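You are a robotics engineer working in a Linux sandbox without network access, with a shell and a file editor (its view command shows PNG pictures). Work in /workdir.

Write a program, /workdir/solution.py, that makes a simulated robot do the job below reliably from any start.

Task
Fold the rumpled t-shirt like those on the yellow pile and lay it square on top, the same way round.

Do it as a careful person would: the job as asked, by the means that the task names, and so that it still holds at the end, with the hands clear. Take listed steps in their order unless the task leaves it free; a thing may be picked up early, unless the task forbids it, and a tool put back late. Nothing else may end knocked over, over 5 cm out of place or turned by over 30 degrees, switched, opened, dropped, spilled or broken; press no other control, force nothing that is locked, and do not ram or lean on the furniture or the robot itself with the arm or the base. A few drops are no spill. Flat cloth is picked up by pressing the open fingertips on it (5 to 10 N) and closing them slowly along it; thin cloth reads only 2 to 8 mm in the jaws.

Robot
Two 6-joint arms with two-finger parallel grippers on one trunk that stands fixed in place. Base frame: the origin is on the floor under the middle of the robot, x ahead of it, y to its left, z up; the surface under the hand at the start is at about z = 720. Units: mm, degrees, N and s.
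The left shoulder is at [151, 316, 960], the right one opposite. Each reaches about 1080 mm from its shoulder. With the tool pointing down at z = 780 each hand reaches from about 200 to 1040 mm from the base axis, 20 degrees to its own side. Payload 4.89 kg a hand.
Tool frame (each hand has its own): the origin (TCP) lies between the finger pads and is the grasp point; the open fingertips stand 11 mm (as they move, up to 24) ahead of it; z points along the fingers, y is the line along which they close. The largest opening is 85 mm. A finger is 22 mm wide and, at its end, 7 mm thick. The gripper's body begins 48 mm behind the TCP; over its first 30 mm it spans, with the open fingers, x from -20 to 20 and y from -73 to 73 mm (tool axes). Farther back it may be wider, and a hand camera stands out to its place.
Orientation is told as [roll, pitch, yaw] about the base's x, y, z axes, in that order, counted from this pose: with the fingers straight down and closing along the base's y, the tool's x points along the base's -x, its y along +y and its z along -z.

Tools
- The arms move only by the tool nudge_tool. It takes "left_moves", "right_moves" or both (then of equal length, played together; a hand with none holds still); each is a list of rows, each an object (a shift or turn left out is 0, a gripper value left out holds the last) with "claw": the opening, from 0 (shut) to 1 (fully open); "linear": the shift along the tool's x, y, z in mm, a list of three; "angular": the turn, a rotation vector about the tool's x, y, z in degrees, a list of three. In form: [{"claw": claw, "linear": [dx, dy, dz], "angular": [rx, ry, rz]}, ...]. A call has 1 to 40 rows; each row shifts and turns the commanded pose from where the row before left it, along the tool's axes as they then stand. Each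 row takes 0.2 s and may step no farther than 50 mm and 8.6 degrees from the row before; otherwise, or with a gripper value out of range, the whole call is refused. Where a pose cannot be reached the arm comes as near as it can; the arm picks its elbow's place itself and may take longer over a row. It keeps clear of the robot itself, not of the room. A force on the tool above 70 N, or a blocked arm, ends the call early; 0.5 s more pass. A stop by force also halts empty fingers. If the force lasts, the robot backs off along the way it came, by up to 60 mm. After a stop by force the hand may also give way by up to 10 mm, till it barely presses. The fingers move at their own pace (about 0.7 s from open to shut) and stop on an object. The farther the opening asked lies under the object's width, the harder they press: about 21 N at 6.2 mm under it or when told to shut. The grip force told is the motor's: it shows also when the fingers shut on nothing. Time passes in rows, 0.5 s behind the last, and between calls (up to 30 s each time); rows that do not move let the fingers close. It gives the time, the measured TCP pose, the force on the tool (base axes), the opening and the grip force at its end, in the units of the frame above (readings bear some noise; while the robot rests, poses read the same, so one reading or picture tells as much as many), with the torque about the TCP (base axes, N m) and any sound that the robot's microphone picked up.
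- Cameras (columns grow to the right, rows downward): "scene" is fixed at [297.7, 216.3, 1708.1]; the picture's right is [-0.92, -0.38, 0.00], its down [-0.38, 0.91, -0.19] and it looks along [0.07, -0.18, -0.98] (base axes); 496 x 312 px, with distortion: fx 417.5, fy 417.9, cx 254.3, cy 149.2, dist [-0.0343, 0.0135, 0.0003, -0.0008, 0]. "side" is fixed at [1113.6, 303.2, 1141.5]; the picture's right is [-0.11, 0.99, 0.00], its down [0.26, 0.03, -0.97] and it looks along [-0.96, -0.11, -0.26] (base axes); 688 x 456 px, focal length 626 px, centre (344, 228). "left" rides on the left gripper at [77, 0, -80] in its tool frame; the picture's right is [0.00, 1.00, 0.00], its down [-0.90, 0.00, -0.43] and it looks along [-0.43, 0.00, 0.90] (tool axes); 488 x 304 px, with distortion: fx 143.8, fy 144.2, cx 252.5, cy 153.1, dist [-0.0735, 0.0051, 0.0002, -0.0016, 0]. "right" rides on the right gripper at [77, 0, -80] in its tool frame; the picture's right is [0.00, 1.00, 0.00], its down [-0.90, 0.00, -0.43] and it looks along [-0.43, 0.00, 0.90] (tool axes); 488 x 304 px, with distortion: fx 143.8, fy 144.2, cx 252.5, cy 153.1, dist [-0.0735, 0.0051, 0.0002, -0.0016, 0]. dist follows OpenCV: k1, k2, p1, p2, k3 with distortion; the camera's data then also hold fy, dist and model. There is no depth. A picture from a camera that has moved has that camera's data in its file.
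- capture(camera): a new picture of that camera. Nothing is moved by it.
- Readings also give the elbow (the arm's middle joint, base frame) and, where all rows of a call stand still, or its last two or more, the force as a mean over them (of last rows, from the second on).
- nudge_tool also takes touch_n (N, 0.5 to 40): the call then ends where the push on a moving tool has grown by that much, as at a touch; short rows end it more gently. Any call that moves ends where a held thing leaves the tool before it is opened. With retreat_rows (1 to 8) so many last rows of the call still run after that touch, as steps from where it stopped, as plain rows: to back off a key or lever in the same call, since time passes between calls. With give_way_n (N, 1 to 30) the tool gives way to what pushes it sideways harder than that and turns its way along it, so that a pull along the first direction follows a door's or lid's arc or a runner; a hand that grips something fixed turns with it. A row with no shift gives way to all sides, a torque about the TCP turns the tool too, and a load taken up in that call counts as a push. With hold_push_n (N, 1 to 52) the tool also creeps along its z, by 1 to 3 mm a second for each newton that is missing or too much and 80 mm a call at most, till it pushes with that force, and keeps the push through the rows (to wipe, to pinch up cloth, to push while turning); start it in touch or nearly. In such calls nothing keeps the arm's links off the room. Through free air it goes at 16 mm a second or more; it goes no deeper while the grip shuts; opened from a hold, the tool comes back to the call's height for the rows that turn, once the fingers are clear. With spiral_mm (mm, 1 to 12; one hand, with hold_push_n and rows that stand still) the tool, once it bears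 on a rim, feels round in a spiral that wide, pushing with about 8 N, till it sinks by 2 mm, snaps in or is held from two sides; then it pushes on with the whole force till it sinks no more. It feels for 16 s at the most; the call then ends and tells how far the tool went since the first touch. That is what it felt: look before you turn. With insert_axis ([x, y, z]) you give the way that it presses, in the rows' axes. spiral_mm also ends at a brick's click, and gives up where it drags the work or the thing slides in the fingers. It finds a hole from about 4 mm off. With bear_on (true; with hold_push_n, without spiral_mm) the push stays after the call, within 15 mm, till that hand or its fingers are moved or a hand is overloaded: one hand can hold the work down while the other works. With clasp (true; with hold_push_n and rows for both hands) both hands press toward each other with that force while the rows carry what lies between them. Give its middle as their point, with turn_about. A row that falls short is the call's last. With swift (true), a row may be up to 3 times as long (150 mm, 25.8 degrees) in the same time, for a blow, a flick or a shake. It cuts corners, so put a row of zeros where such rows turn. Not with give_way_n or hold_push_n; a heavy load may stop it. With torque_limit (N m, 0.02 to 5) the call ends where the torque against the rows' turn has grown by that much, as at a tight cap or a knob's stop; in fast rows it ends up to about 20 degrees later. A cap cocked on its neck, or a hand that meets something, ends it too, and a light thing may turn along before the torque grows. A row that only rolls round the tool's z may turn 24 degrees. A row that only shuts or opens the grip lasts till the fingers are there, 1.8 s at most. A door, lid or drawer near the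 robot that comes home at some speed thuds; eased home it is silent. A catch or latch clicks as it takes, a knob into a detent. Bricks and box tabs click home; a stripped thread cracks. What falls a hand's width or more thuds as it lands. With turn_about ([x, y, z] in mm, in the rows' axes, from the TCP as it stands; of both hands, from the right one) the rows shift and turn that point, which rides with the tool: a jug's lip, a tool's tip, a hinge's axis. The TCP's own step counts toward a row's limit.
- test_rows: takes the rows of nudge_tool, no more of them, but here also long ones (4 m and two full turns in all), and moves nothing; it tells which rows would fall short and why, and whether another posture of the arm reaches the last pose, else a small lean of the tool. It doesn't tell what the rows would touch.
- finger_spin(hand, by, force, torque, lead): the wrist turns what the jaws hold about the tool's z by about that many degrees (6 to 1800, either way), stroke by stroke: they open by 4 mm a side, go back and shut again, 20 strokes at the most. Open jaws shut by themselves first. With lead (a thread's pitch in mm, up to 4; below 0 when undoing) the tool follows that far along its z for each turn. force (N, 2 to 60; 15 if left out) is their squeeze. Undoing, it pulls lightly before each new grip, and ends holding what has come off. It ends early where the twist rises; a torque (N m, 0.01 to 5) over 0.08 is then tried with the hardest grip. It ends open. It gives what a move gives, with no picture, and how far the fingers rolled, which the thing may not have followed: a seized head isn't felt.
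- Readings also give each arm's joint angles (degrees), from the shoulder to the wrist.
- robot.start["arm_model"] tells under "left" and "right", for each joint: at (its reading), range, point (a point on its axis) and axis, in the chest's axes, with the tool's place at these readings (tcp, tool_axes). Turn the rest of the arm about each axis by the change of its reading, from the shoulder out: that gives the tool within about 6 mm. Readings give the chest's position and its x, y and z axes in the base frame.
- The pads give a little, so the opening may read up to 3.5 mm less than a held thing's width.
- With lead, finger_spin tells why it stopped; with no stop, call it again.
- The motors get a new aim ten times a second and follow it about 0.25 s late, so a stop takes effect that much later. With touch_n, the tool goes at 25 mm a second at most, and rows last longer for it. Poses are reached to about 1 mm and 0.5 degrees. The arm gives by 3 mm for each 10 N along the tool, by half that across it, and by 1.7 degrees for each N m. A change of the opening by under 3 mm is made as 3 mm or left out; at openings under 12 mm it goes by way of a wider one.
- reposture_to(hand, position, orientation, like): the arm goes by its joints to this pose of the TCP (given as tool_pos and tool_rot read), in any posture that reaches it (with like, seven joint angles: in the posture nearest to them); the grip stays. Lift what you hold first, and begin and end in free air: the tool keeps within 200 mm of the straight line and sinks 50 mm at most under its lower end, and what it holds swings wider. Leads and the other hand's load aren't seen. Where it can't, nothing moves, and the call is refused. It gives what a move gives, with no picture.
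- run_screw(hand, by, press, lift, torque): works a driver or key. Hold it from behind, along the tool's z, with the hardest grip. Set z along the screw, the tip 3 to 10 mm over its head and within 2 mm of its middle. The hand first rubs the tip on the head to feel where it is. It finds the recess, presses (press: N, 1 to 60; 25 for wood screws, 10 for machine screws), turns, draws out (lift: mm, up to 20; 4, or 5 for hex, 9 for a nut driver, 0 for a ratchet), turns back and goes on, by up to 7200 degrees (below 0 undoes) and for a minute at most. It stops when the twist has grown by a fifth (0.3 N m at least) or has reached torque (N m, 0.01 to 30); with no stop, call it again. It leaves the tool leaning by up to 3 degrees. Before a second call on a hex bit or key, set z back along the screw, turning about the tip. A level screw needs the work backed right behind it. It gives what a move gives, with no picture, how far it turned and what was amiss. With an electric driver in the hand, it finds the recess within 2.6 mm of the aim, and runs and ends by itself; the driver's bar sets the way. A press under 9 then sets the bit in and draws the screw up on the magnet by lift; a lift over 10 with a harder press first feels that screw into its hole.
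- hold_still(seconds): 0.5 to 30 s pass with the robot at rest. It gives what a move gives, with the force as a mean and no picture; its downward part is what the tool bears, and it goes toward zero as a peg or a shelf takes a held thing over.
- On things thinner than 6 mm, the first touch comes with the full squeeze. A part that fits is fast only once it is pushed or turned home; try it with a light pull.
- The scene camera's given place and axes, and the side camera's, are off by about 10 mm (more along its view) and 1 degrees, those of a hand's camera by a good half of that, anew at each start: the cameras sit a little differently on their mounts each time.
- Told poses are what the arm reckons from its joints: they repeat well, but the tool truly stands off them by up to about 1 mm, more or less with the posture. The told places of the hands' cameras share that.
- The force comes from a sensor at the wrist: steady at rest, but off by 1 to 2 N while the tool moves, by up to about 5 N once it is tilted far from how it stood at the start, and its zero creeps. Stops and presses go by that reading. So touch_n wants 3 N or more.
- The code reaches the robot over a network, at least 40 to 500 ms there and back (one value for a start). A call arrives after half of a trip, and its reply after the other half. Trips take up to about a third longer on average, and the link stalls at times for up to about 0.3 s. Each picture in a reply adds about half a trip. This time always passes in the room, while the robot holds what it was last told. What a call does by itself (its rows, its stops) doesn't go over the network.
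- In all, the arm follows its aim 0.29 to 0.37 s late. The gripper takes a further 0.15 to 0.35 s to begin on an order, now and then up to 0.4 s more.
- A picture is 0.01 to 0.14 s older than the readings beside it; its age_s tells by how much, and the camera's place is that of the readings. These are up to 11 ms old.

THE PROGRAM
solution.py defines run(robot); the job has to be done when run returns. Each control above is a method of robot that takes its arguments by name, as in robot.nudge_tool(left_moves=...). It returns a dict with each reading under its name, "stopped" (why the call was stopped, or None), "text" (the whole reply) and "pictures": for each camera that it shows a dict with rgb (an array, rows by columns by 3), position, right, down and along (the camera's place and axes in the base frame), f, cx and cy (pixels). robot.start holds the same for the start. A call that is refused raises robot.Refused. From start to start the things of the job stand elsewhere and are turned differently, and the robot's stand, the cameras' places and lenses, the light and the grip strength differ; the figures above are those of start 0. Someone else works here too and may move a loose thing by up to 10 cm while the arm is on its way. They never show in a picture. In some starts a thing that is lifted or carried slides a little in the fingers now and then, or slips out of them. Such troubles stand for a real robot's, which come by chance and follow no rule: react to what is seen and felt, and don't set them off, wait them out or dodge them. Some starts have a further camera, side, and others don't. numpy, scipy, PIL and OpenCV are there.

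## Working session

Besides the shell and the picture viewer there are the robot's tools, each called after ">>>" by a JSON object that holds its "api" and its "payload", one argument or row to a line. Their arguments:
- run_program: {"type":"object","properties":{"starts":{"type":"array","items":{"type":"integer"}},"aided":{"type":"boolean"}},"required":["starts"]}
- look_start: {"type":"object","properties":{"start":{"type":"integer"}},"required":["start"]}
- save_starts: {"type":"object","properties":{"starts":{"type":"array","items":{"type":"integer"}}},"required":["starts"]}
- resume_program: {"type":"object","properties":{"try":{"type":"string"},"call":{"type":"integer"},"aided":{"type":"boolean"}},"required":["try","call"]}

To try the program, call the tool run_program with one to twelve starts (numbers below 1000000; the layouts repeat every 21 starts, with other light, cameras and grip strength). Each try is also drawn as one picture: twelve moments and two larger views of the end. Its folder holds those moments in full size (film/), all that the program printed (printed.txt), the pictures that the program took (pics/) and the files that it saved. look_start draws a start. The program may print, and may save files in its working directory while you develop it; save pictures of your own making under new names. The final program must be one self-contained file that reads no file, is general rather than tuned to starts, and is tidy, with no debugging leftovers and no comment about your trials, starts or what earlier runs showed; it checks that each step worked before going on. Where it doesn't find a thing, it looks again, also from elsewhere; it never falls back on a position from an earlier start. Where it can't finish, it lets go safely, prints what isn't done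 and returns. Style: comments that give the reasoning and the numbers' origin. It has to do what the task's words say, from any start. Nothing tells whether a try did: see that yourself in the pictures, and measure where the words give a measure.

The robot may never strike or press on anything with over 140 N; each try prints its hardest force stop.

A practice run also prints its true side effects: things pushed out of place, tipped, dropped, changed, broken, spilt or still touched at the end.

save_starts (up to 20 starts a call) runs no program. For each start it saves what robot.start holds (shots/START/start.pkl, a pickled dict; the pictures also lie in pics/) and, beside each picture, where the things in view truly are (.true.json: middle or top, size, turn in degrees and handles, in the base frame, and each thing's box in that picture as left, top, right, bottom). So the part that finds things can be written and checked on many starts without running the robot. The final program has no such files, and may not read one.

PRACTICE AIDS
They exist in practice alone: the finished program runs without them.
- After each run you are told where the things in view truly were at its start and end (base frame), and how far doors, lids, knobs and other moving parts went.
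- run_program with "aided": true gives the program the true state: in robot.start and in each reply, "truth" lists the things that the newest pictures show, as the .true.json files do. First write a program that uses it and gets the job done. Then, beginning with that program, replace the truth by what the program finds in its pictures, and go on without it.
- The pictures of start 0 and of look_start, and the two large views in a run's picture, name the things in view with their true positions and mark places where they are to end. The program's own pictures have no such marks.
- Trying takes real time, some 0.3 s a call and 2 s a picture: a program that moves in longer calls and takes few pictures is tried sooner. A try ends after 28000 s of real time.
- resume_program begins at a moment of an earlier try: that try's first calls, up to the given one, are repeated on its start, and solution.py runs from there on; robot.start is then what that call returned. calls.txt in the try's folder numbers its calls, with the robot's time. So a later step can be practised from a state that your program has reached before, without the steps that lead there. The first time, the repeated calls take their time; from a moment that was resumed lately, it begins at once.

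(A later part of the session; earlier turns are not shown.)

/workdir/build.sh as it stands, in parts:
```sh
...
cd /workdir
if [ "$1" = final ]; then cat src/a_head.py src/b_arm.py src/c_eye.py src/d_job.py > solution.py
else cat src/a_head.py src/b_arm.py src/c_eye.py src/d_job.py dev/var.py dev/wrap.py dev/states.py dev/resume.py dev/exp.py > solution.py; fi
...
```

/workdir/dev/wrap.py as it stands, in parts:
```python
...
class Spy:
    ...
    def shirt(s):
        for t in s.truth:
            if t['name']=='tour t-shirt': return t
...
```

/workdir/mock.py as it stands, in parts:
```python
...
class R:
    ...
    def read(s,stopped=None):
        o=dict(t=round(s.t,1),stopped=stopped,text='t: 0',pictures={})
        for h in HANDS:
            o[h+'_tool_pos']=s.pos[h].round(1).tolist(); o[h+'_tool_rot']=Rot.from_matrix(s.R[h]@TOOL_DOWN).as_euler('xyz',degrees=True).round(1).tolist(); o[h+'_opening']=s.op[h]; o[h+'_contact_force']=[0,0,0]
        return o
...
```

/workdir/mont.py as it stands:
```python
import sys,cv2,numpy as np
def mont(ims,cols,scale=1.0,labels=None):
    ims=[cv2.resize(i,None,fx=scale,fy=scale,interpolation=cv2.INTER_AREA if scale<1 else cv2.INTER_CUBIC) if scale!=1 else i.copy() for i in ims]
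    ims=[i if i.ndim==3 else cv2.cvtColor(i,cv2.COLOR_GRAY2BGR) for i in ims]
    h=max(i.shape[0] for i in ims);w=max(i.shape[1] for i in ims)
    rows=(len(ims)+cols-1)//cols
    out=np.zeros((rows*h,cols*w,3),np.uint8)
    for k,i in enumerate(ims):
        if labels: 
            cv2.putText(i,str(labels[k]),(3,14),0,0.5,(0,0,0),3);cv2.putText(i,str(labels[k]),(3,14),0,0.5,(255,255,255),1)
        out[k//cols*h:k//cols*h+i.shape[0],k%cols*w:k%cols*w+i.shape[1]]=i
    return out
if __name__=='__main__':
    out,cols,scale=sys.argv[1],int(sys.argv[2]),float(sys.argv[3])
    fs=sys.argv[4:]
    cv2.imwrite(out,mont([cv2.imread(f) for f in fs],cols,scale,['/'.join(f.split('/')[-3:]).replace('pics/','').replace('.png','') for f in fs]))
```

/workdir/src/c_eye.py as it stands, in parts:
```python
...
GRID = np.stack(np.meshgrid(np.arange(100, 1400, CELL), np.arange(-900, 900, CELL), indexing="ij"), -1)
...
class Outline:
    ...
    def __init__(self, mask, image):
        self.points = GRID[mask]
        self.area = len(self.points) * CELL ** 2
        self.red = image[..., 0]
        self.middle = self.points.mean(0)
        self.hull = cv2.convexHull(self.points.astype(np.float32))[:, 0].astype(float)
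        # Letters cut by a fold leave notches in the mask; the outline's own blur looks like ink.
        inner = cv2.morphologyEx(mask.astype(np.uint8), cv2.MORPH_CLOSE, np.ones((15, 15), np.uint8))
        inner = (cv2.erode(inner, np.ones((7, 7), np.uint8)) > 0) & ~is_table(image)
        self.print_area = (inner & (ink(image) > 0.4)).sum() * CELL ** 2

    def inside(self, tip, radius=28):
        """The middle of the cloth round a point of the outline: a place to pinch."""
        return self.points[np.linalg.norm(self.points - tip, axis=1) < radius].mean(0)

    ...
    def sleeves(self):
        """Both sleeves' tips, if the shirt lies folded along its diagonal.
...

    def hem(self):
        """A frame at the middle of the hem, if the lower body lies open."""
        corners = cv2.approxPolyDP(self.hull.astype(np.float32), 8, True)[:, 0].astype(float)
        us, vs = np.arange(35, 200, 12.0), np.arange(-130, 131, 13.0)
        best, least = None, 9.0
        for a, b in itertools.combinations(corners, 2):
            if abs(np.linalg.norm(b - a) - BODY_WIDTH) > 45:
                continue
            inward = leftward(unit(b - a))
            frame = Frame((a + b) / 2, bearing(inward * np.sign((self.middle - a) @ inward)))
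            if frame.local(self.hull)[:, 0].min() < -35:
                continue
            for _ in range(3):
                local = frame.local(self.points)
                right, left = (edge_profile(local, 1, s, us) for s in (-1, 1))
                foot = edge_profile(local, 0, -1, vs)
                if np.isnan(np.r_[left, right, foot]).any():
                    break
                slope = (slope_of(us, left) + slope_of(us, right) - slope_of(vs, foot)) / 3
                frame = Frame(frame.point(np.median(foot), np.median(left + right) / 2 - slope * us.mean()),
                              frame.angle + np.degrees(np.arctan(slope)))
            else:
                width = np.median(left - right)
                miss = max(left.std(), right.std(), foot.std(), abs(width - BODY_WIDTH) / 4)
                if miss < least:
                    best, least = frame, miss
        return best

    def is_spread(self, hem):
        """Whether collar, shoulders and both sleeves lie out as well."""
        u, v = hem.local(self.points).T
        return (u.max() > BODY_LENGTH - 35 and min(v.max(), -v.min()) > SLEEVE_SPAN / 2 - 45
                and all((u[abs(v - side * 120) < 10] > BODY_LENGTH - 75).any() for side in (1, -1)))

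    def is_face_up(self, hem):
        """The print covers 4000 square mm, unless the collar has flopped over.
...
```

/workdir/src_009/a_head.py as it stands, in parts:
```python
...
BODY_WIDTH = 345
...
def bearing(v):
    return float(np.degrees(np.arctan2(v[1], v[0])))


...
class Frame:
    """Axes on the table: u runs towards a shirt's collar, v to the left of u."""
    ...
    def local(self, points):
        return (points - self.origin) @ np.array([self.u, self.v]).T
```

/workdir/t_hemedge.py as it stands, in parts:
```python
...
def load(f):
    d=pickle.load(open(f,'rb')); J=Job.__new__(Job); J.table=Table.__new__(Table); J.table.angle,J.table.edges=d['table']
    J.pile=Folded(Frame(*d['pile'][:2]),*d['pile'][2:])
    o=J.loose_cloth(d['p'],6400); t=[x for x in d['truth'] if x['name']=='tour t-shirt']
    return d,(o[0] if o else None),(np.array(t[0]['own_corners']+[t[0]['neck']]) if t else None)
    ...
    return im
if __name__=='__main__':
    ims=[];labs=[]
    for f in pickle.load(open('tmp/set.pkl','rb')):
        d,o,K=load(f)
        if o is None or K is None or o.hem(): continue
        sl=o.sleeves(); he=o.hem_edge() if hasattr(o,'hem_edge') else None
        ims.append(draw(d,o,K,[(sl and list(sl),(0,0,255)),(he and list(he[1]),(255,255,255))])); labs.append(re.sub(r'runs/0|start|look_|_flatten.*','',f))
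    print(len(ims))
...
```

View /workdir/tmp/he0.png

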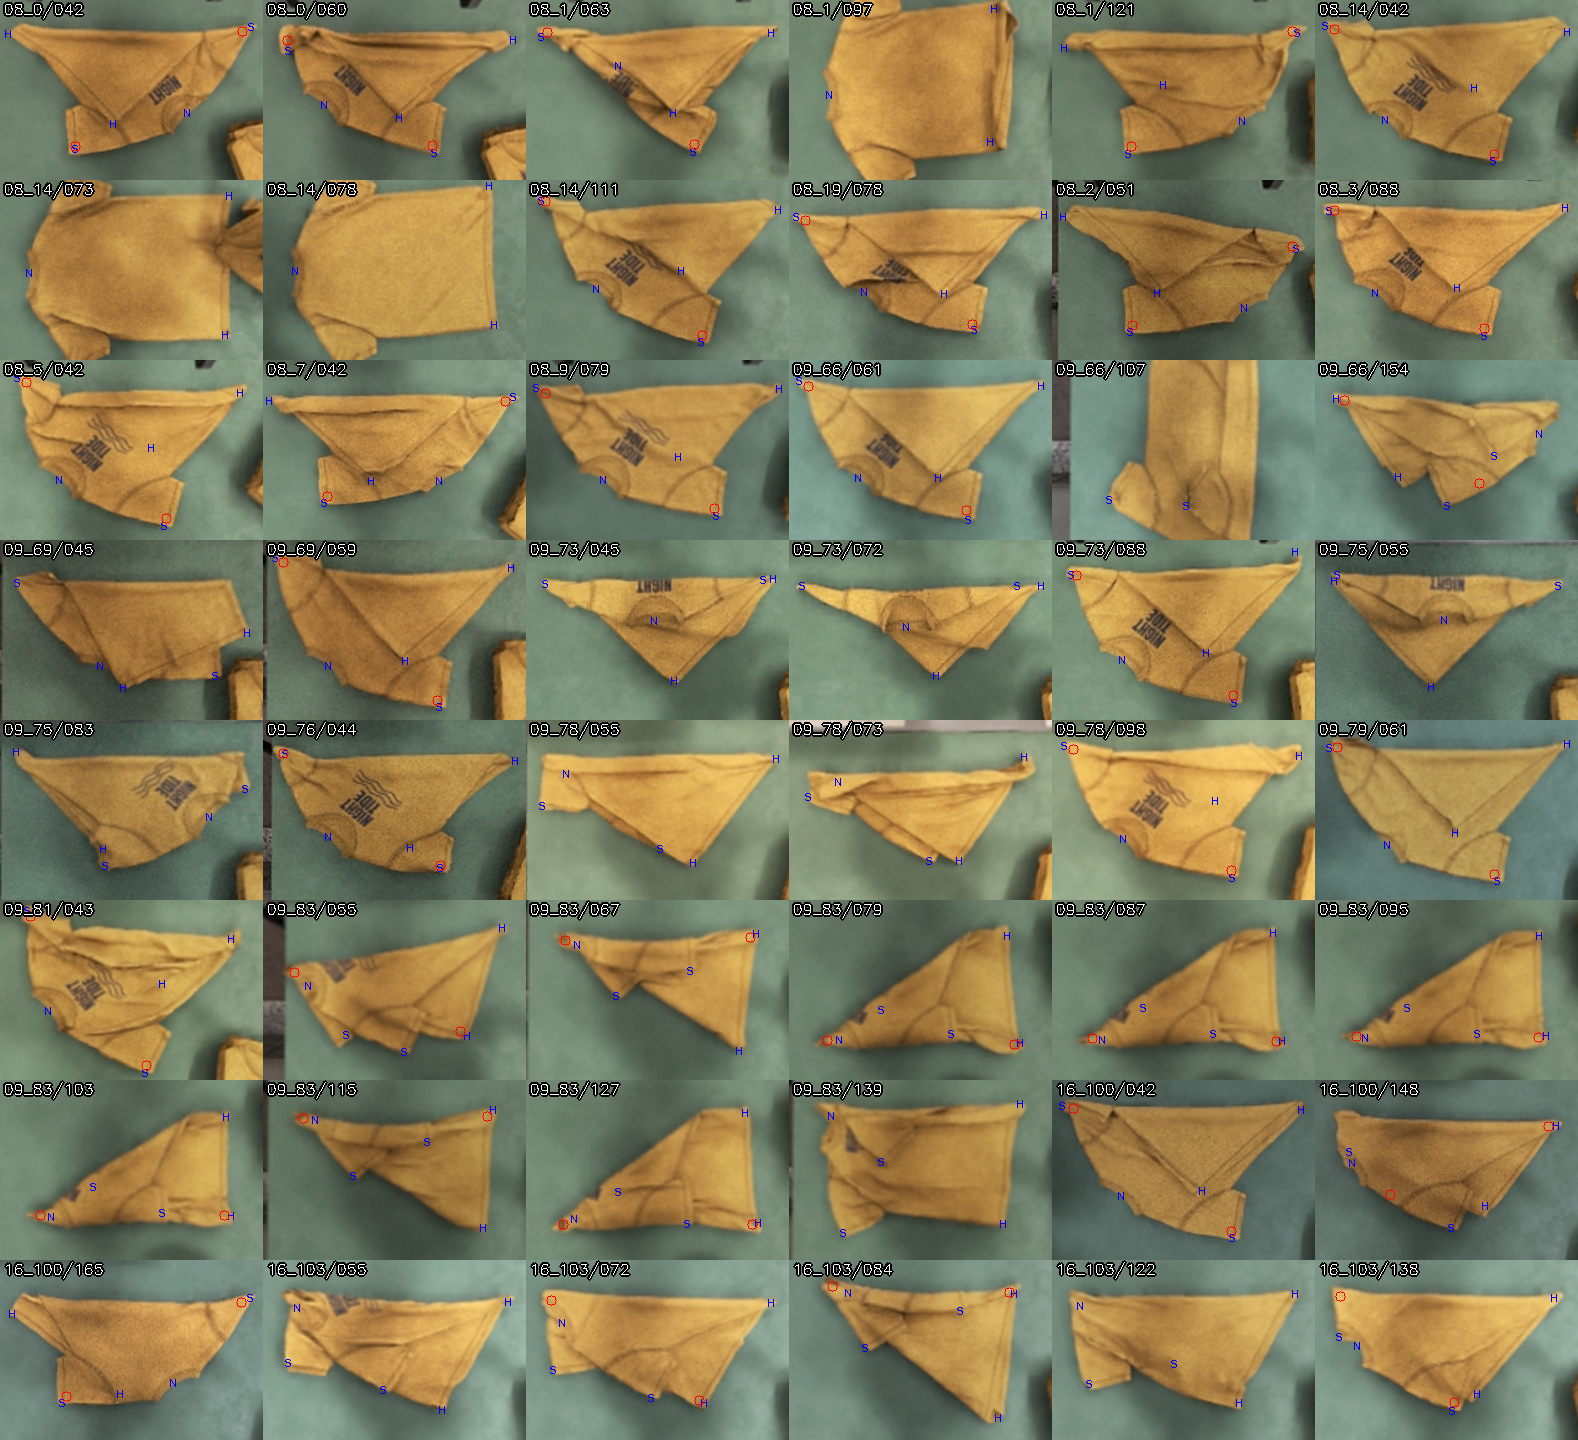

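```bash
cd /workdir && fs=""; for s in 104 98 85 84; do fs="$fs $(ls runs/016_start$s/look_*_fold_side_* | tail -2) $(ls runs/016_start$s/look_*_fold_in_half_* | tail -1) $(ls runs/016_start$s/look_*_stack_* | tail -1)"; done; python3 v.py tmp/a.png 4 1.0 z $fs; for s in 104 98 85 84 86 89 91 93 97; do echo == $s; grep -E "<box>|<side_edge>|<check_pile>|stack.take.pinch" runs/016_start$s/log.txt | tail -6 | cut -c1-150 | sed 's/np.float64//g'; done
```

```text
== 104
  <side_edge> ([91.0, 97.0], 6)
  <box> [555,35] 184.6 474 196 out 7 widths [199,200,191,185]
  <box> [562,-372] 8.5 225 202 out 2 widths [187,198,202,204]
  <check_pile> ('[562,-372]', (8.5), 225, 202, (776.0), '[-26,9]')
  <box> [439,31] 184.0 227 208 out 7 widths [209,210,207,202]
#193 stack.take.pinch[8] t=627.6 w=3767  l:[527,120,752][0,0,-86] o8.0 F[0,0,7] r:[538,-44,754][0,0,94] o8.4 F[-1,2,7]
== 98
  <side_edge> ([100.0, 85.0], 2)
  <box> [533,102] 171.5 469 200 out 14 widths [185,197,203,202]
  <box> [525,-329] -23.5 232 212 out 3 widths [194,209,214,212]
  <check_pile> ('[525,-329]', (-23.5), 232, 212, (774.0), '[-23,7]')
  <box> [403,120] 172.2 234 201 out 12 widths [200,202,201,194]
#110 stack.take.pinch[8] t=343.6 w=2293  l:[511,183,753][0,0,-98] o8.0 F[1,0,8] r:[488,28,751][0,0,82] o6.4 F[0,2,7]
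== 85
  <side_edge> ([95.0, 113.0], 4)
  <box> [543,106] -179.8 485 215 out 6 widths [206,214,216,214]
  <box> [480,-340] -1.8 231 210 out 2 widths [192,206,212,212]
  <check_pile> ('[480,-340]', (-1.8), 231, 210, (776.0), '[-26,7]')
  <box> [426,106] -180.5 233 218 out 14 widths [222,212,222,216]
#99 stack.take.pinch[8] t=294.0 w=2011  l:[519,192,752][0,0,-90] o7.9 F[-1,0,7] r:[519,15,753][0,0,90] o7.3 F[2,1,7]
== 84
  <side_edge> ([108.0, 101.0], 2)
  <box> [550,75] 180.5 479 201 out 9 widths [188,204,204,202]
  <box> [371,-327] 13.5 234 214 out 2 widths [194,209,216,215]
  <check_pile> ('[371,-327]', (13.5), 234, 214, (776.0), '[-25,8]')
  <box> [422,76] 178.7 232 206 out 5 widths [208,210,204,196]
#90 stack.take.pinch[8] t=233.3 w=1472  l:[515,156,752][0,0,-91] o8.3 F[-1,0,7] r:[512,-8,752][0,0,89] o7.9 F[-1,-1,8]
== 86
  <side_edge> ([100.0, 107.0], 6)
  <box> [551,64] 174.1 474 200 out 5 widths [179,202,199,193]
  <box> [482,-318] 8.3 232 210 out 2 widths [193,207,213,212]
  <check_pile> ('[482,-318]', (8.3), 232, 210, (776.0), '[-23,10]')
  <box> [430,78] 171.9 226 198 out 7 widths [201,197,200,193]
#90 stack.take.pinch[8] t=250.6 w=1825  l:[532,144,752][0,0,-98] o8.6 F[-1,0,7] r:[512,-13,752][0,-1,82] o7.9 F[1,1,7]
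== 89
  <side_edge> ([98.0, 96.0], 2)
  <box> [557,65] 179.8 484 199 out 7 widths [190,196,204,206]
  <box> [523,-382] -32.5 233 212 out 3 widths [194,208,215,214]
  <check_pile> ('[523,-382]', (-32.5), 233, 212, (776.0), '[-25,9]')
  <box> [436,68] 178.6 234 205 out 10 widths [208,204,204,204]
#123 stack.take.pinch[8] t=388.1 w=2480  l:[532,151,752][0,0,-92] o7.5 F[-2,0,8] r:[528,-15,752][0,0,88] o8.8 F[0,0,6]
== 91
  <side_edge> ([119.0, 86.0], 8)
  <box> [521,52] 171.8 479 206 out 9 widths [188,204,208,207]
  <box> [454,-362] -31.7 231 210 out 4 widths [193,205,212,210]
  <check_pile> ('[454,-362]', (-31.7), 231, 210, (774.0), '[-25,7]')
  <box> [408,73] 173.9 231 207 out 6 widths [212,207,205,207]
#146 stack.take.pinch[8] t=445.9 w=2905  l:[509,146,752][0,0,-96] o7.6 F[0,0,7] r:[492,-20,752][0,0,84] o6.8 F[-1,1,7]
== 93
  <side_edge> ([101.0, 117.0], 12)
  <box> [525,23] 177.1 486 212 out 10 widths [190,214,210,208]
  <box> [497,-393] -18.7 233 212 out 3 widths [193,207,213,213]
  <check_pile> ('[497,-393]', (-18.7), 233, 212, (776.0), '[-25,7]')
  <box> [405,31] 177.3 229 212 out 13 widths [224,216,212,204]
#125 stack.take.pinch[8] t=358.8 w=2537  l:[503,114,752][0,0,-93] o8.3 F[0,0,7] r:[494,-65,753][0,0,87] o7.7 F[0,0,6]
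== 97
  <side_edge> ([108.0, 107.0], 7)
  <box> [518,49] 176.8 482 199 out 10 widths [186,198,203,209]
  <box> [500,-317] -25.4 233 213 out 2 widths [194,209,214,213]
  <check_pile> ('[500,-317]', (-25.4), 233, 213, (774.0), '[-25,8]')
  <box> [400,61] 178.1 235 205 out 4 widths [208,206,204,202]
#221 stack.take.pinch[8] t=668.7 w=4022  l:[500,140,752][0,0,-92] o8.8 F[0,-1,6] r:[494,-27,753][0,0,88] o8.4 F[-1,-1,8]
```

View /workdir/tmp/a.png

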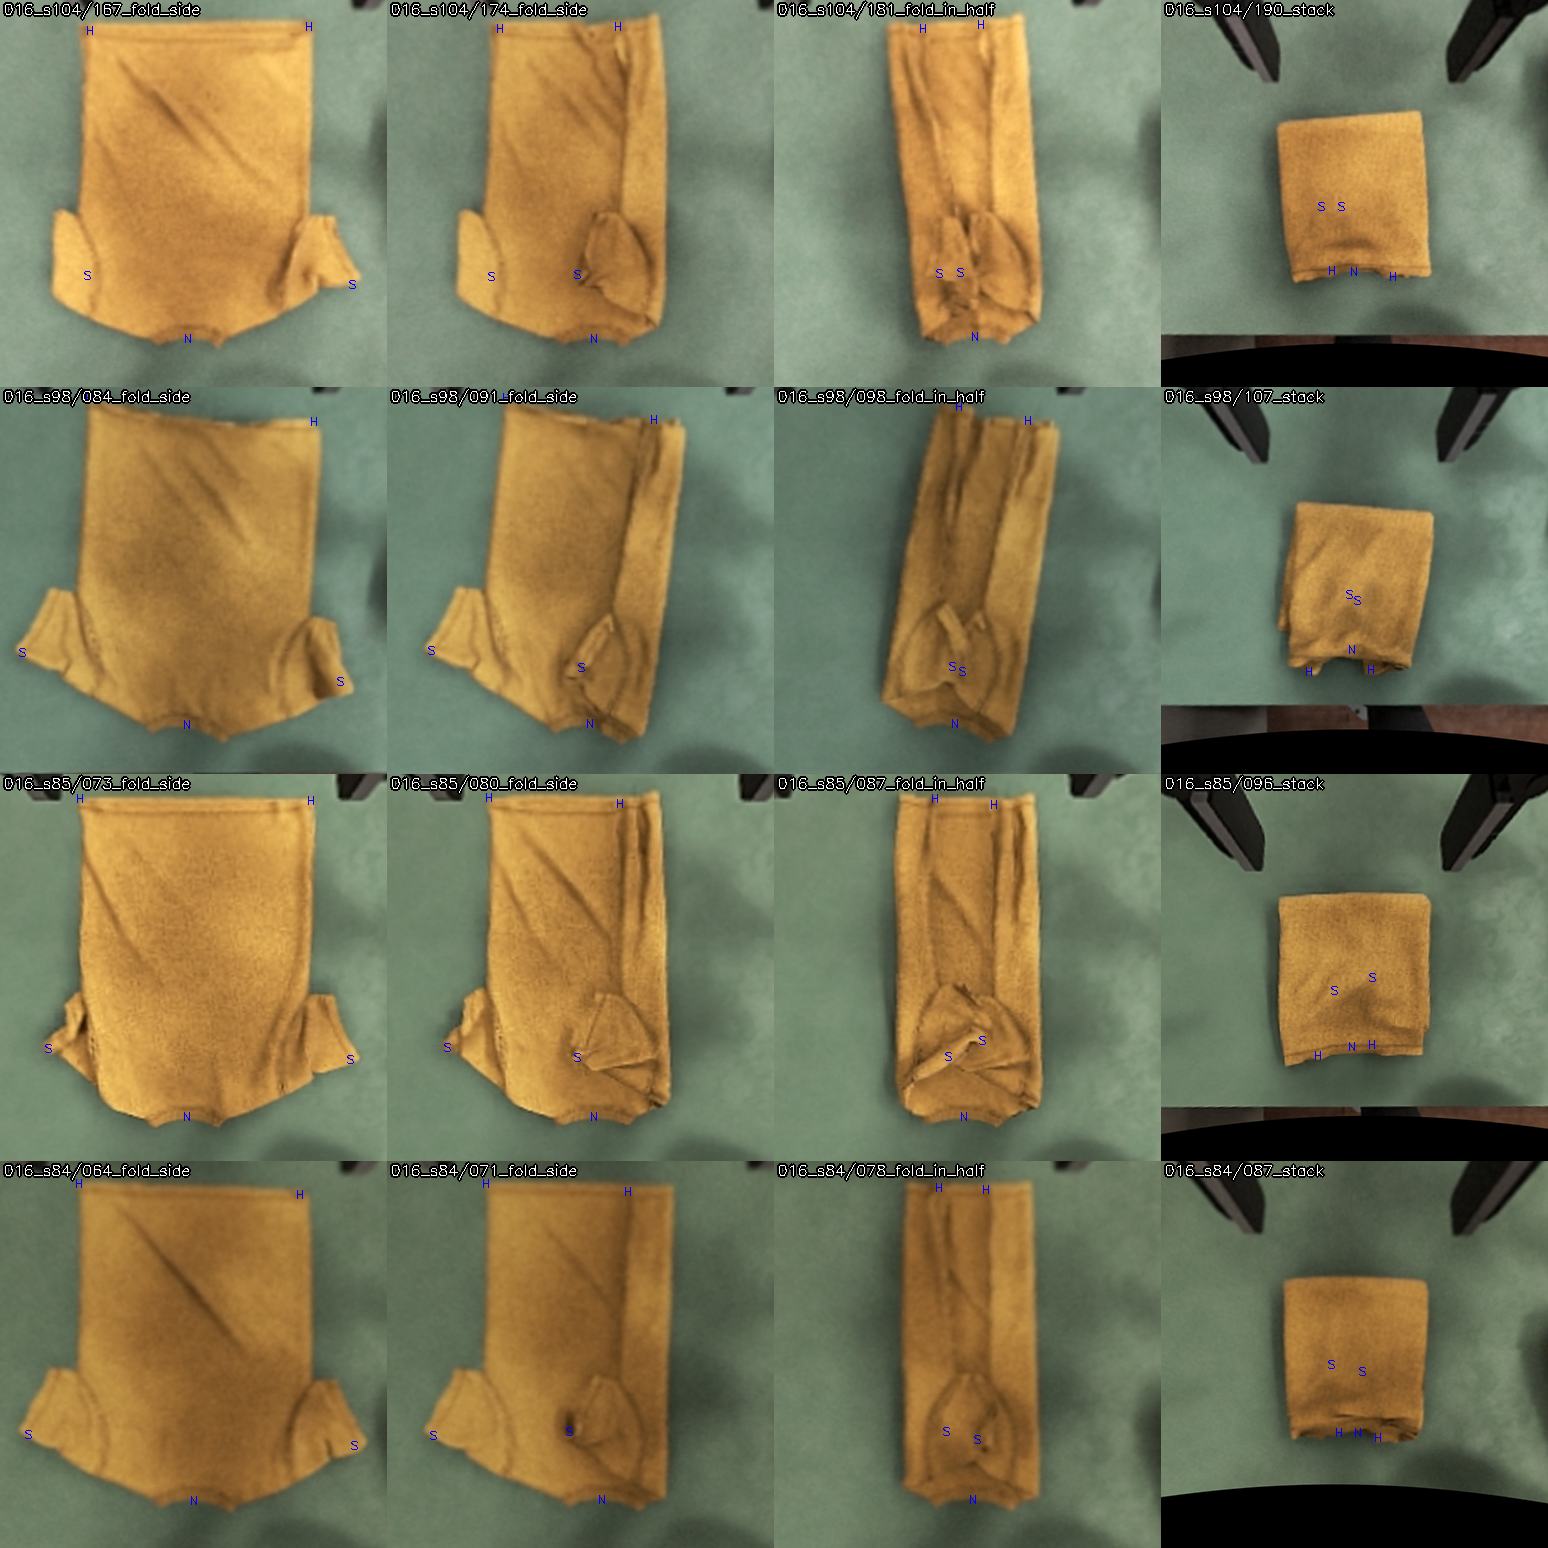

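```bash
cd /workdir && for s in 84 89 93 86 98 104 85; do echo == $s; grep -A5 "stack.take.pinch" runs/016_start$s/log.txt | grep "^#" | head -4 | sed 's/ w=[0-9]*//' | cut -c1-170; done; python3 hmap.py tmp/a.png $(for s in 84 85 86 89 91 93 97 98 104; do echo 016_start$s:scan; done); cat hmap.py
```

```text
== 84
#90 stack.take.pinch[8] t=233.3  l:[515,156,752][0,0,-91] o8.3 F[-1,0,7] r:[512,-8,752][0,0,89] o7.9 F[-1,-1,8]
#91 insist.stack.move[20] t=238.9  l:[489,-214,1031][0,0,-77] o7.9 F[0,-1,0] r:[526,-375,1032][0,0,103] o7.6 F[0,0,-1]
#92 insist.stack.move[17] t=243.1  l:[286,-262,818][-30,0,-76] o7.6 F[-1,-2,5] r:[324,-425,818][30,0,104] o7.2 F[3,0,5]
#93 stack.let_go.move[6] t=246.7  l:[361,-245,923][-30,0,-77] o23.8 F[-1,-1,0] r:[401,-406,926][30,0,104] o24.5 F[3,-1,0]
== 89
#123 stack.take.pinch[8] t=388.1  l:[532,151,752][0,0,-92] o7.5 F[-2,0,8] r:[528,-15,752][0,0,88] o8.8 F[0,0,6]
#124 insist.stack.move[25] t=394.1  l:[677,-377,1028][36,-11,-126] o6.4 F[-1,0,1] r:[597,-529,1034][0,0,58] o8.1 F[0,1,1]
#125 insist.stack.move[17] t=398.6  l:[500,-270,820][1,0,-122] o6.4 F[0,0,5] r:[410,-407,821][0,0,57] o8.1 F[0,1,4]
#126 stack.let_go.move[6] t=402.4  l:[567,-311,928][3,-2,-123] o24.4 F[0,0,-1] r:[478,-453,930][0,0,57] o24.1 F[0,0,0]
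== 93
#125 stack.take.pinch[8] t=358.8  l:[503,114,752][0,0,-93] o8.3 F[0,0,7] r:[494,-65,753][0,0,87] o7.7 F[0,0,6]
#126 insist.stack.move[24] t=365.3  l:[653,-343,1025][24,-15,-112] o7.7 F[-1,-1,-3] r:[602,-524,1028][0,0,72] o7.1 F[-1,2,0]
#127 insist.stack.move[17] t=369.5  l:[451,-281,821][0,0,-109] o7.7 F[0,0,3] r:[393,-452,822][0,0,71] o7.1 F[1,2,4]
#128 stack.let_go.move[6] t=372.8  l:[527,-307,929][0,0,-109] o23.6 F[0,0,0] r:[468,-479,928][0,0,71] o24.5 F[0,0,0]
== 86
#90 stack.take.pinch[8] t=250.6  l:[532,144,752][0,0,-98] o8.6 F[-1,0,7] r:[512,-13,752][0,-1,82] o7.9 F[1,1,7]
#91 insist.stack.move[21] t=256.3  l:[610,-219,1026][1,-2,-82] o7.9 F[0,0,0] r:[634,-374,1027][0,0,99] o7.6 F[0,0,-1]
#92 insist.stack.move[17] t=260.5  l:[393,-253,822][0,0,-82] o7.9 F[0,0,3] r:[416,-408,821][0,0,98] o7.6 F[0,-1,2]
#93 stack.let_go.move[6] t=263.6  l:[470,-241,928][0,0,-82] o24.1 F[0,0,0] r:[494,-398,928][0,0,98] o24.5 F[-1,0,0]
== 98
#110 stack.take.pinch[8] t=343.6  l:[511,183,753][0,0,-98] o8.0 F[1,0,8] r:[488,28,751][0,0,82] o6.4 F[0,2,7]
#111 insist.stack.move[25] t=350.3  l:[679,-306,1029][22,-10,-116] o3.6 F[0,2,0] r:[625,-455,1035][0,0,67] o3.6 F[0,1,-1]
#112 insist.stack.move[17] t=354.7  l:[481,-225,821][0,0,-114] o3.2 F[1,-2,5] r:[418,-367,819][0,0,66] o3.6 F[0,0,2]
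#113 stack.let_go.move[6] t=357.6  l:[558,-256,925][0,0,-114] o24.4 F[0,0,0] r:[494,-402,927][1,0,66] o23.6 F[0,0,-1]
== 104
#193 stack.take.pinch[8] t=627.6  l:[527,120,752][0,0,-86] o8.0 F[0,0,7] r:[538,-44,754][0,0,94] o8.4 F[-1,2,7]
#194 insist.stack.move[22] t=634.0  l:[680,-264,1024][10,-15,-83] o7.2 F[0,-1,-1] r:[709,-434,1028][0,0,98] o8.0 F[-1,2,0]
#195 insist.stack.move[17] t=638.4  l:[472,-302,822][0,0,-82] o7.2 F[0,0,2] r:[497,-467,822][0,0,99] o8.0 F[0,2,5]
#196 stack.let_go.move[6] t=642.3  l:[549,-292,929][0,0,-82] o24.4 F[0,0,-1] r:[575,-453,928][0,0,99] o24.0 F[0,0,0]
== 85
#99 stack.take.pinch[8] t=294.0  l:[519,192,752][0,0,-90] o7.9 F[-1,0,7] r:[519,15,753][0,0,90] o7.3 F[2,1,7]
#100 insist.stack.move[22] t=300.2  l:[620,-252,1033][5,-6,-92] o7.7 F[0,0,0] r:[617,-432,1034][0,0,88] o6.8 F[0,1,-1]
#101 insist.stack.move[17] t=304.5  l:[402,-249,821][0,0,-92] o7.7 F[-1,0,5] r:[396,-426,820][0,0,88] o6.8 F[0,0,1]
#102 stack.let_go.move[6] t=308.6  l:[484,-251,928][0,0,-92] o23.5 F[-1,0,1] r:[477,-431,929][0,0,88] o23.5 F[-1,0,-1]
runs/016_start84/look_101_scan_right.pkl top 38.0 pct5,50,90,98 [ 8. 21. 27. 40.] std 7.2
runs/016_start85/look_110_scan_right.pkl top 40.0 pct5,50,90,98 [10. 22. 30. 40.] std 7.4
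runs/016_start86/look_101_scan_right.pkl top 36.0 pct5,50,90,98 [14. 24. 28. 45.] std 7.1
runs/016_start89/look_134_scan_right.pkl top 40.0 pct5,50,90,98 [12. 24. 30. 38.] std 6.3
runs/016_start91/look_157_scan_right.pkl top 36.0 pct5,50,90,98 [10. 21. 27. 39.] std 6.0
runs/016_start93/look_136_scan_right.pkl top 37.0 pct5,50,90,98 [ 8. 21. 30. 42.] std 7.8
runs/016_start97/look_232_scan_right.pkl top 35.0 pct5,50,90,98 [14. 24. 30. 32.] std 5.8
runs/016_start98/look_121_scan_right.pkl top 37.0 pct5,50,90,98 [15. 24. 33. 46.] std 7.6
runs/016_start104/look_204_scan_right.pkl top 39.0 pct5,50,90,98 [18. 27. 36. 46.] std 6.9
# usage: hmap.py out dir:tag ...   height maps from triples of views
import sys,pickle,glob,cv2,numpy as np
exec(''.join(open('/workdir/src/'+f).read() for f in('a_head.py','b_arm.py','c_eye.py')))
from mont import mont
def hmap(fs):
    ds=[pickle.load(open(f,'rb')) for f in fs]; d=ds[1]
    t=[x for x in d.get('truth') or [] if x['name']=='tour t-shirt']
    P=Folded(Frame(*d['pile'][:2]),*d['pile'][2:])
    c=vec(*t[0]['centre'][:2]) if t else P.frame.origin; on=np.linalg.norm(c-P.frame.origin)<100
    fr=P.frame if on else Frame(c,0); z0=782 if on else 720
    u,v=np.meshgrid(np.arange(160,-160,-1.),np.arange(150,-150,-1.),indexing='ij'); pl=fr.origin+u[...,None]*fr.u+v[...,None]*fr.v
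    zs=np.arange(z0-(30 if on else 4),z0+62,1.5); cost=[]; cols=[]
    G=lambda a,s:cv2.GaussianBlur(a,(0,0),s)
    for z in zs:
        tv=[top_view(x['p'],z,pl) for x in ds]; g=[np.log(x[...,0].clip(1,255)+x[...,1].clip(1,255)+20) for x in tv]; g=[G(x,.8)-G(x,7) for x in g]
        n=[x/np.sqrt(G(x*x,5)+1e-5) for x in g]
        cost.append(sum(G(n[a]*n[b],6) for a in range(len(n)) for b in range(a))); cols.append(tv[1])
    k=np.argmax(cost,0); H=cv2.medianBlur(zs[k].astype(np.float32),5)-z0
    rgb=np.take_along_axis(np.array(cols),k[None,...,None],0)[0]
    mask=opened(is_cloth(top_view(d['p'],z0+10,pl)),5); inner=cv2.erode(mask.astype(np.uint8),np.ones((17,17),np.uint8))>0
    im=cv2.applyColorMap((H.clip(0,50)*5).astype(np.uint8),cv2.COLORMAP_TURBO); im[~mask]=0
    pic=top_view(d['p'],z0+12,pl).clip(0,255).astype(np.uint8)[...,::-1].copy()
    if on:
        for x in(im,pic): cv2.rectangle(x,(150-107,160-122),(150+107,160+122),(255,255,255),1)
    print(fs[1],'top',t and t[0]['top_z']-z0,'pct5,50,90,98',np.percentile(H[inner],[5,50,90,98]).round(),'std',H[inner].std().round(1))
    return np.vstack([pic,im])
ims=[];labs=[]
for a in sys.argv[2:]:
    d,tag=a.split(':'); fs=sorted(glob.glob(f'runs/{d}/look_*_{tag}_*.pkl'))
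    for i in range(0,len(fs)-2,3): ims.append(hmap(fs[i:i+3])); labs.append(d+' '+tag)
cv2.imwrite(sys.argv[1],mont(ims,min(len(ims),6),1.3 if len(ims)<5 else 1,labs))
```

View /workdir/tmp/a.png

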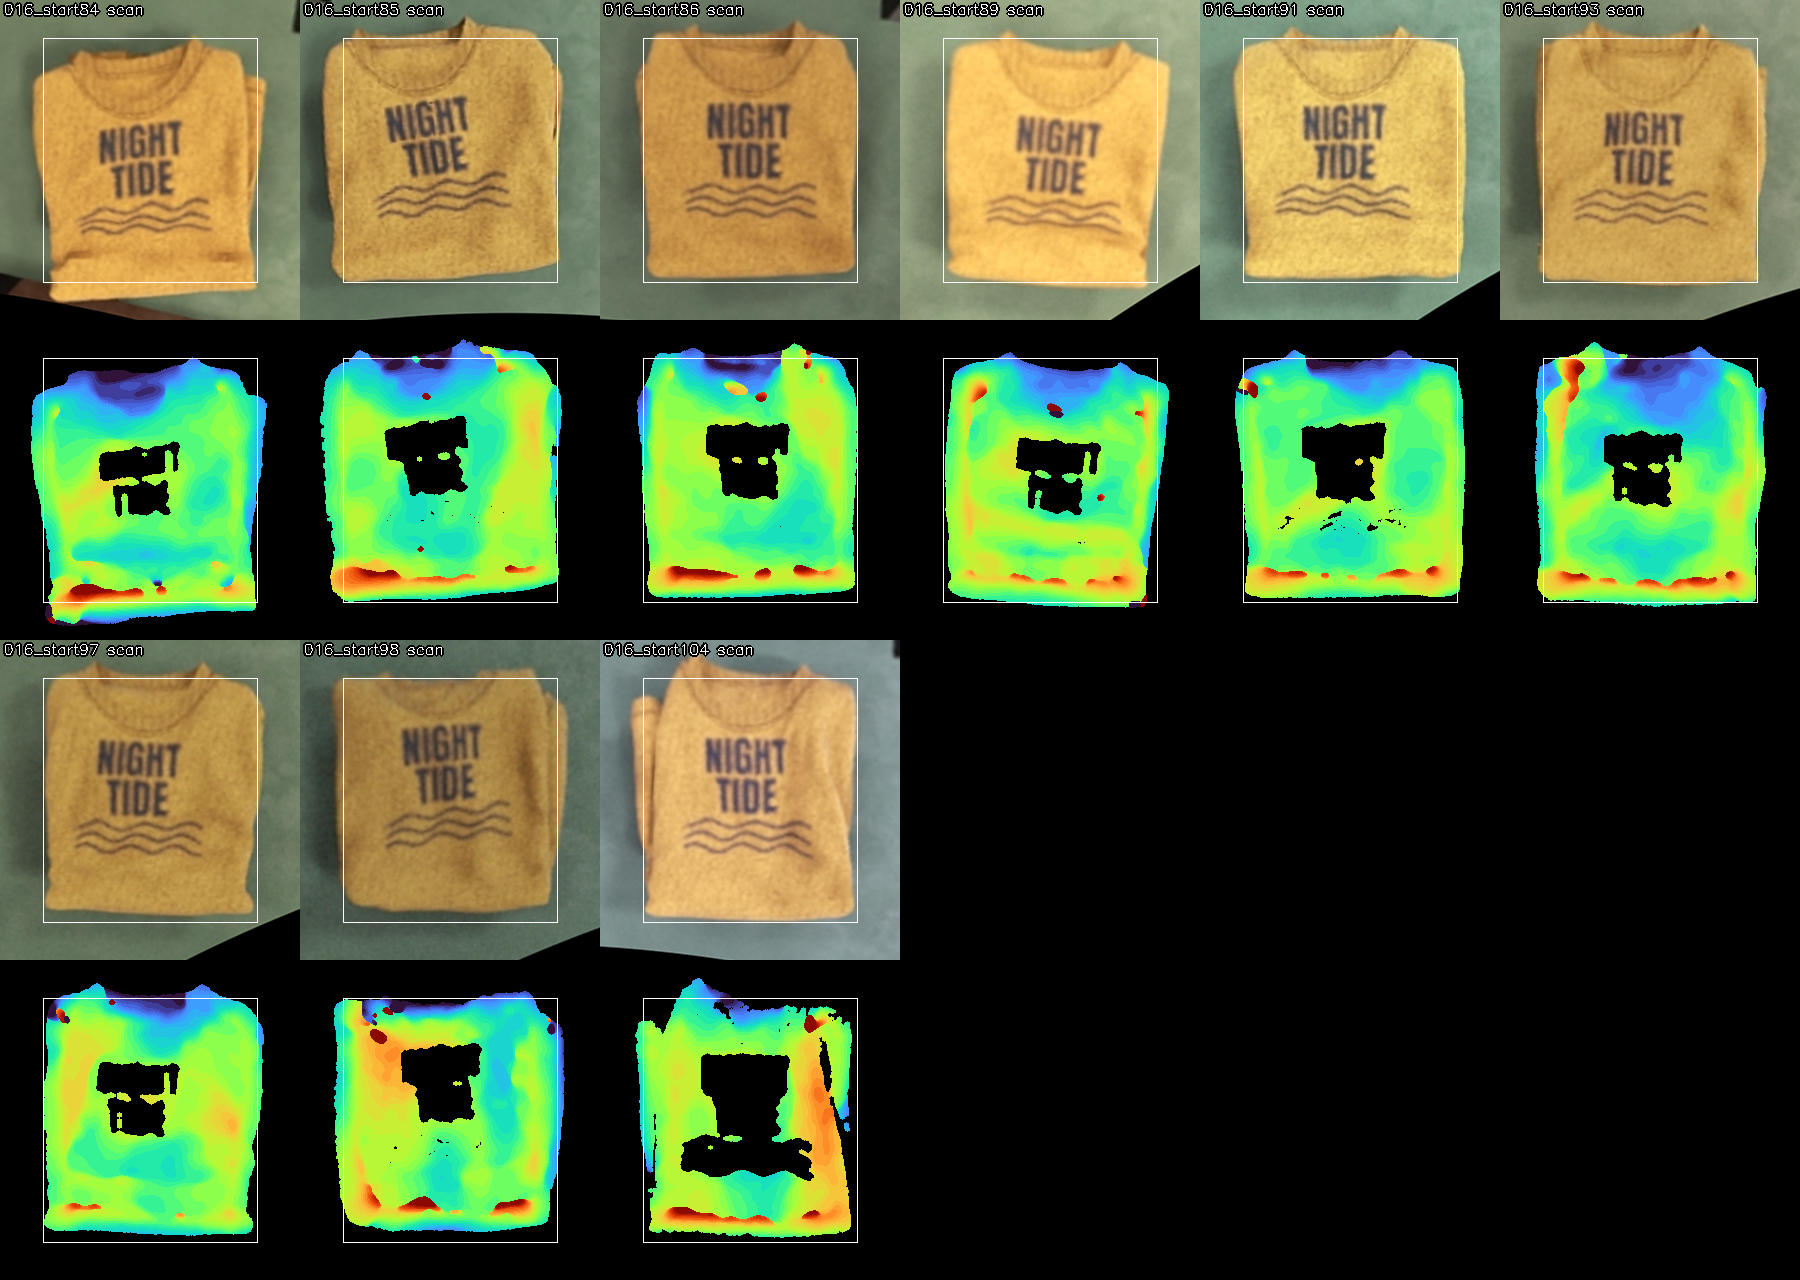

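```bash
cd /workdir && python3 - <<'E'
s=open('src/c_eye.py').read()
s=s.replace('''        self.hull = cv2.convexHull(self.points.astype(np.float32))[:, 0].astype(float)
''','''        self.hull = cv2.convexHull(self.points.astype(np.float32))[:, 0].astype(float)
        cells = cv2.findContours(mask.astype(np.uint8), cv2.RETR_EXTERNAL, cv2.CHAIN_APPROX_NONE)[0][0][:, 0]
        self.rim = GRID[cells[:, 1], cells[:, 0]]
''')
s=s.replace('''    def hem(self):
        """A frame at the middle of the hem, if the lower body lies open."""''','''    def hem_corners(self):
        """Places to pinch both hem corners, if the hem shows as a straight edge of a half-open shirt."""
        corners = cv2.approxPolyDP(self.rim.astype(np.float32), 6, True)[:, 0]
        indices = [np.linalg.norm(self.rim - corner, axis=1).argmin() for corner in corners]
        best, least = None, 40
        for first, last in itertools.permutations(indices, 2):
            rim = np.roll(self.rim, -first, 0)
            count = (last - first) % len(rim)
            # The rim runs anticlockwise, so the cloth lies to the left of the edge.
            u, v = Frame(rim[0], bearing(rim[count] - rim[0])).local(rim).T
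            miss = abs(u[count] - BODY_WIDTH + 10)
            # At both corners the rim has to turn inward by over 55 degrees, judged 13 cells on.
            sharp = v[-13] > max(8, -1.4 * u[-13]) and v[count - len(rim) + 13] > max(8, 1.4 * (u[count - len(rim) + 13] - u[count]))
            if sharp and miss < least and abs(v[:count]).max() < 14:
                best, least = [self.inside(rim[0], 34), self.inside(rim[count], 34)], miss
        return best

    def hem(self):
        """A frame at the middle of the hem, if the lower body lies open."""''')
open('src/c_eye.py','w').write(s)
s=open('t_hemedge.py').read()
s=s.replace("he=o.hem_edge() if hasattr(o,'hem_edge') else None","he=o.hem_corners()").replace("he and list(he[1])","he")
open('t_hemedge.py','w').write(s)
E
python3 - <<'E'
import os; os.chdir('/workdir')
exec(open('t_hemedge.py').read().split("if __name__")[0])
f=pickle.load(open('tmp/set.pkl','rb'))[1]; d,o,K=load(f); r=o.rim; print('signed area',0.5*np.sum(r[:,0]*np.roll(r[:,1],-1)-r[:,1]*np.roll(r[:,0],-1)))
for f in pickle.load(open('tmp/set.pkl','rb')):
    d,o,K=load(f)
    h=o and o.hem()
    if not h: continue
    u,v=h.local(o.points).T
    if u.max()<445: continue
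    out=''
    for s in(1,-1):
        w=s*v; g=lambda m:int(u[m].max()) if m.any() else 0
        out+=f" | reach {w.max():.0f} area {((w>176)&(u>250)).sum()*4:5d} u120 {g(abs(w-120)<10)} u150 {g(abs(w-150)<5)}"
    if min(v.max(),-v.min())<230: print(re.sub(r'runs/0|start|look_|_flatten.*','',f).ljust(11),int(o.is_spread(h)),int(o.is_face_up(h)),out)
E
```

```text
signed area 92134.0
08_0/097    0 1  | reach 178 area     0 u120 423 u150 363 | reach 257 area  6524 u120 459 u150 437
08_0/117    1 0  | reach 220 area  5080 u120 454 u150 436 | reach 226 area  6088 u120 452 u150 436
08_1/085    1 1  | reach 216 area  3304 u120 436 u150 411 | reach 250 area  5804 u120 460 u150 446
08_1/141    1 0  | reach 260 area  6840 u120 456 u150 439 | reach 214 area  2300 u120 442 u150 411
08_14/131   1 1  | reach 220 area  3336 u120 431 u150 408 | reach 252 area  4972 u120 458 u150 441
08_19/108   1 0  | reach 223 area  4108 u120 454 u150 440 | reach 250 area  6048 u120 447 u150 433
08_19/118   1 0  | reach 222 area  3912 u120 451 u150 438 | reach 213 area  4556 u120 446 u150 431
08_3/110    0 1  | reach 198 area  1084 u120 424 u150 384 | reach 270 area  8596 u120 459 u150 443
08_3/122    1 0  | reach 268 area  8176 u120 461 u150 447 | reach 221 area  5092 u120 447 u150 432
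08_3/132    1 0  | reach 229 area  6440 u120 450 u150 436 | reach 219 area  5104 u120 435 u150 424
08_5/062    1 1  | reach 213 area  3292 u120 439 u150 408 | reach 222 area  2960 u120 462 u150 443
08_5/082    1 0  | reach 225 area  4512 u120 451 u150 439 | reach 217 area  4716 u120 439 u150 425
08_9/099    1 1  | reach 219 area  3680 u120 443 u150 416 | reach 216 area  3344 u120 464 u150 445
08_9/119    0 0  | reach 212 area  3152 u120 458 u150 443 | reach 223 area  5428 u120 450 u150 430
08_9/129    1 0  | reach 216 area  3516 u120 459 u150 445 | reach 220 area  4892 u120 450 u150 431
09_63/063   1 0  | reach 226 area  5472 u120 459 u150 444 | reach 228 area  4396 u120 451 u150 440
09_69/080   0 0  | reach 226 area  2672 u120 450 u150 423 | reach 211 area  1296 u120 467 u150 436
09_69/090   1 0  | reach 216 area  4192 u120 454 u150 437 | reach 241 area  4320 u120 465 u150 443
09_75/129   0 1  | reach 237 area  4424 u120 449 u150 430 | reach 212 area  3072 u120 447 u150 434
09_81/062   1 1  | reach 217 area  3064 u120 426 u150 397 | reach 257 area  7256 u120 453 u150 434
09_81/072   1 0  | reach 268 area  8856 u120 458 u150 443 | reach 215 area  2400 u120 447 u150 426
16_100/061  0 0  | reach 251 area  5824 u120 444 u150 426 | reach 189 area   204 u120 449 u150 409
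16_100/071  0 0  | reach 198 area  2448 u120 445 u150 429 | reach 234 area  3236 u120 449 u150 425
16_100/081  0 0  | reach 201 area  2772 u120 436 u150 419 | reach 224 area  3092 u120 441 u150 416
16_100/091  0 0  | reach 206 area  3200 u120 429 u150 414 | reach 210 area  2108 u120 433 u150 410
16_100/101  0 0  | reach 205 area  3508 u120 424 u150 407 | reach 196 area  1052 u120 427 u150 402
16_100/111  0 0  | reach 203 area  3236 u120 422 u150 407 | reach 198 area  1684 u120 427 u150 406
16_104/165  1 0  | reach 241 area  4884 u120 440 u150 421 | reach 213 area  4904 u120 459 u150 446
16_84/053   1 1  | reach 217 area  2448 u120 450 u150 428 | reach 269 area  8220 u120 463 u150 448
16_85/061   0 0  | reach 201 area   876 u120 429 u150 387 | reach 234 area  4068 u120 461 u150 435
16_85/071   1 0  | reach 243 area  5376 u120 453 u150 437 | reach 225 area  2904 u120 471 u150 437
16_87/093   1 1  | reach 230 area  5012 u120 435 u150 423 | reach 254 area  7720 u120 464 u150 447
16_87/103   1 1  | reach 218 area  2444 u120 435 u150 422 | reach 266 area  9256 u120 462 u150 449
16_87/113   0 0  | reach 262 area  8540 u120 461 u150 449 | reach 208 area  1780 u120 437 u150 415
16_87/123   0 0  | reach 231 area  6212 u120 450 u150 439 | reach 209 area  3524 u120 434 u150 421
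16_87/133   0 0  | reach 230 area  5928 u120 446 u150 433 | reach 205 area  3128 u120 425 u150 416
16_87/143   0 0  | reach 237 area  6424 u120 444 u150 431 | reach 203 area  2896 u120 425 u150 416
16_91/118   1 0  | reach 224 area  2428 u120 453 u150 429 | reach 267 area  8024 u120 462 u150 441
```

```bash
cd /workdir && cat >> t_hemedge.py <<'E'
    # errors
    for f in pickle.load(open('tmp/set.pkl','rb')):
        d,o,K=load(f)
        if o is None or K is None or o.hem(): continue
        sl=o.sleeves(); he=o.hem_corners(); e=lambda P,Q:[int(np.linalg.norm(Q[:,:2]-q,axis=1).min()) for q in P]
        if he or not sl or max(e(sl,K[2:4]))>45: print(re.sub(r'runs/0|start|look_|_flatten.*','',f).ljust(11),'hem',he and e(he,K[:2]),'nearest S',he and e(he,K[2:4]),'| sl',sl and e(sl,K[2:4]))
E
python3 t_hemedge.py
```

```text
71
08_1/097    hem None nearest S None | sl None
08_14/073   hem None nearest S None | sl None
08_14/078   hem None nearest S None | sl None
09_66/107   hem None nearest S None | sl None
09_66/154   hem None nearest S None | sl [77, 353]
09_69/045   hem None nearest S None | sl None
09_73/045   hem None nearest S None | sl None
09_73/072   hem None nearest S None | sl None
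09_75/055   hem [17, 22] nearest S [20, 331] | sl None
09_75/083   hem [20, 33] nearest S [326, 12] | sl None
09_78/055   hem [13, 25] nearest S [73, 329] | sl None
09_78/073   hem None nearest S None | sl None
09_83/055   hem None nearest S None | sl [143, 195]
09_83/067   hem None nearest S None | sl [163, 178]
09_83/079   hem None nearest S None | sl [152, 148]
09_83/087   hem None nearest S None | sl [151, 143]
09_83/095   hem None nearest S None | sl [146, 141]
09_83/103   hem None nearest S None | sl [148, 145]
09_83/115   hem None nearest S None | sl [156, 181]
09_83/127   hem None nearest S None | sl [156, 154]
09_83/139   hem None nearest S None | sl None
16_100/148  hem None nearest S None | sl [141, 335]
16_103/055  hem [22, 28] nearest S [134, 340] | sl None
16_103/072  hem None nearest S None | sl [115, 166]
16_103/084  hem [19, 12] nearest S [254, 125] | sl [126, 166]
16_103/122  hem [15, 22] nearest S [166, 314] | sl None
16_103/138  hem [64, 8] nearest S [17, 356] | sl [18, 95]
16_103/167  hem [10, 19] nearest S [34, 311] | sl None
16_104/065  hem [30, 297] nearest S [353, 212] | sl [123, 161]
16_104/077  hem None nearest S None | sl None
16_87/074   hem None nearest S None | sl [8, 48]
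16_87/180   hem None nearest S None | sl [7, 48]
16_89/028   hem None nearest S None | sl None
16_91/045   hem None nearest S None | sl [13, 71]
16_91/057   hem [9, 27] nearest S [276, 7] | sl [4, 49]
16_93/054   hem None nearest S None | sl None
16_93/072   hem [53, 14] nearest S [13, 342] | sl None
16_97/074   hem None nearest S None | sl None
16_97/091   hem [19, 13] nearest S [59, 335] | sl [63, 131]
16_97/103   hem [15, 15] nearest S [265, 88] | sl [89, 146]
16_97/130   hem [14, 17] nearest S [56, 352] | sl None
16_98/037   hem None nearest S None | sl None
```

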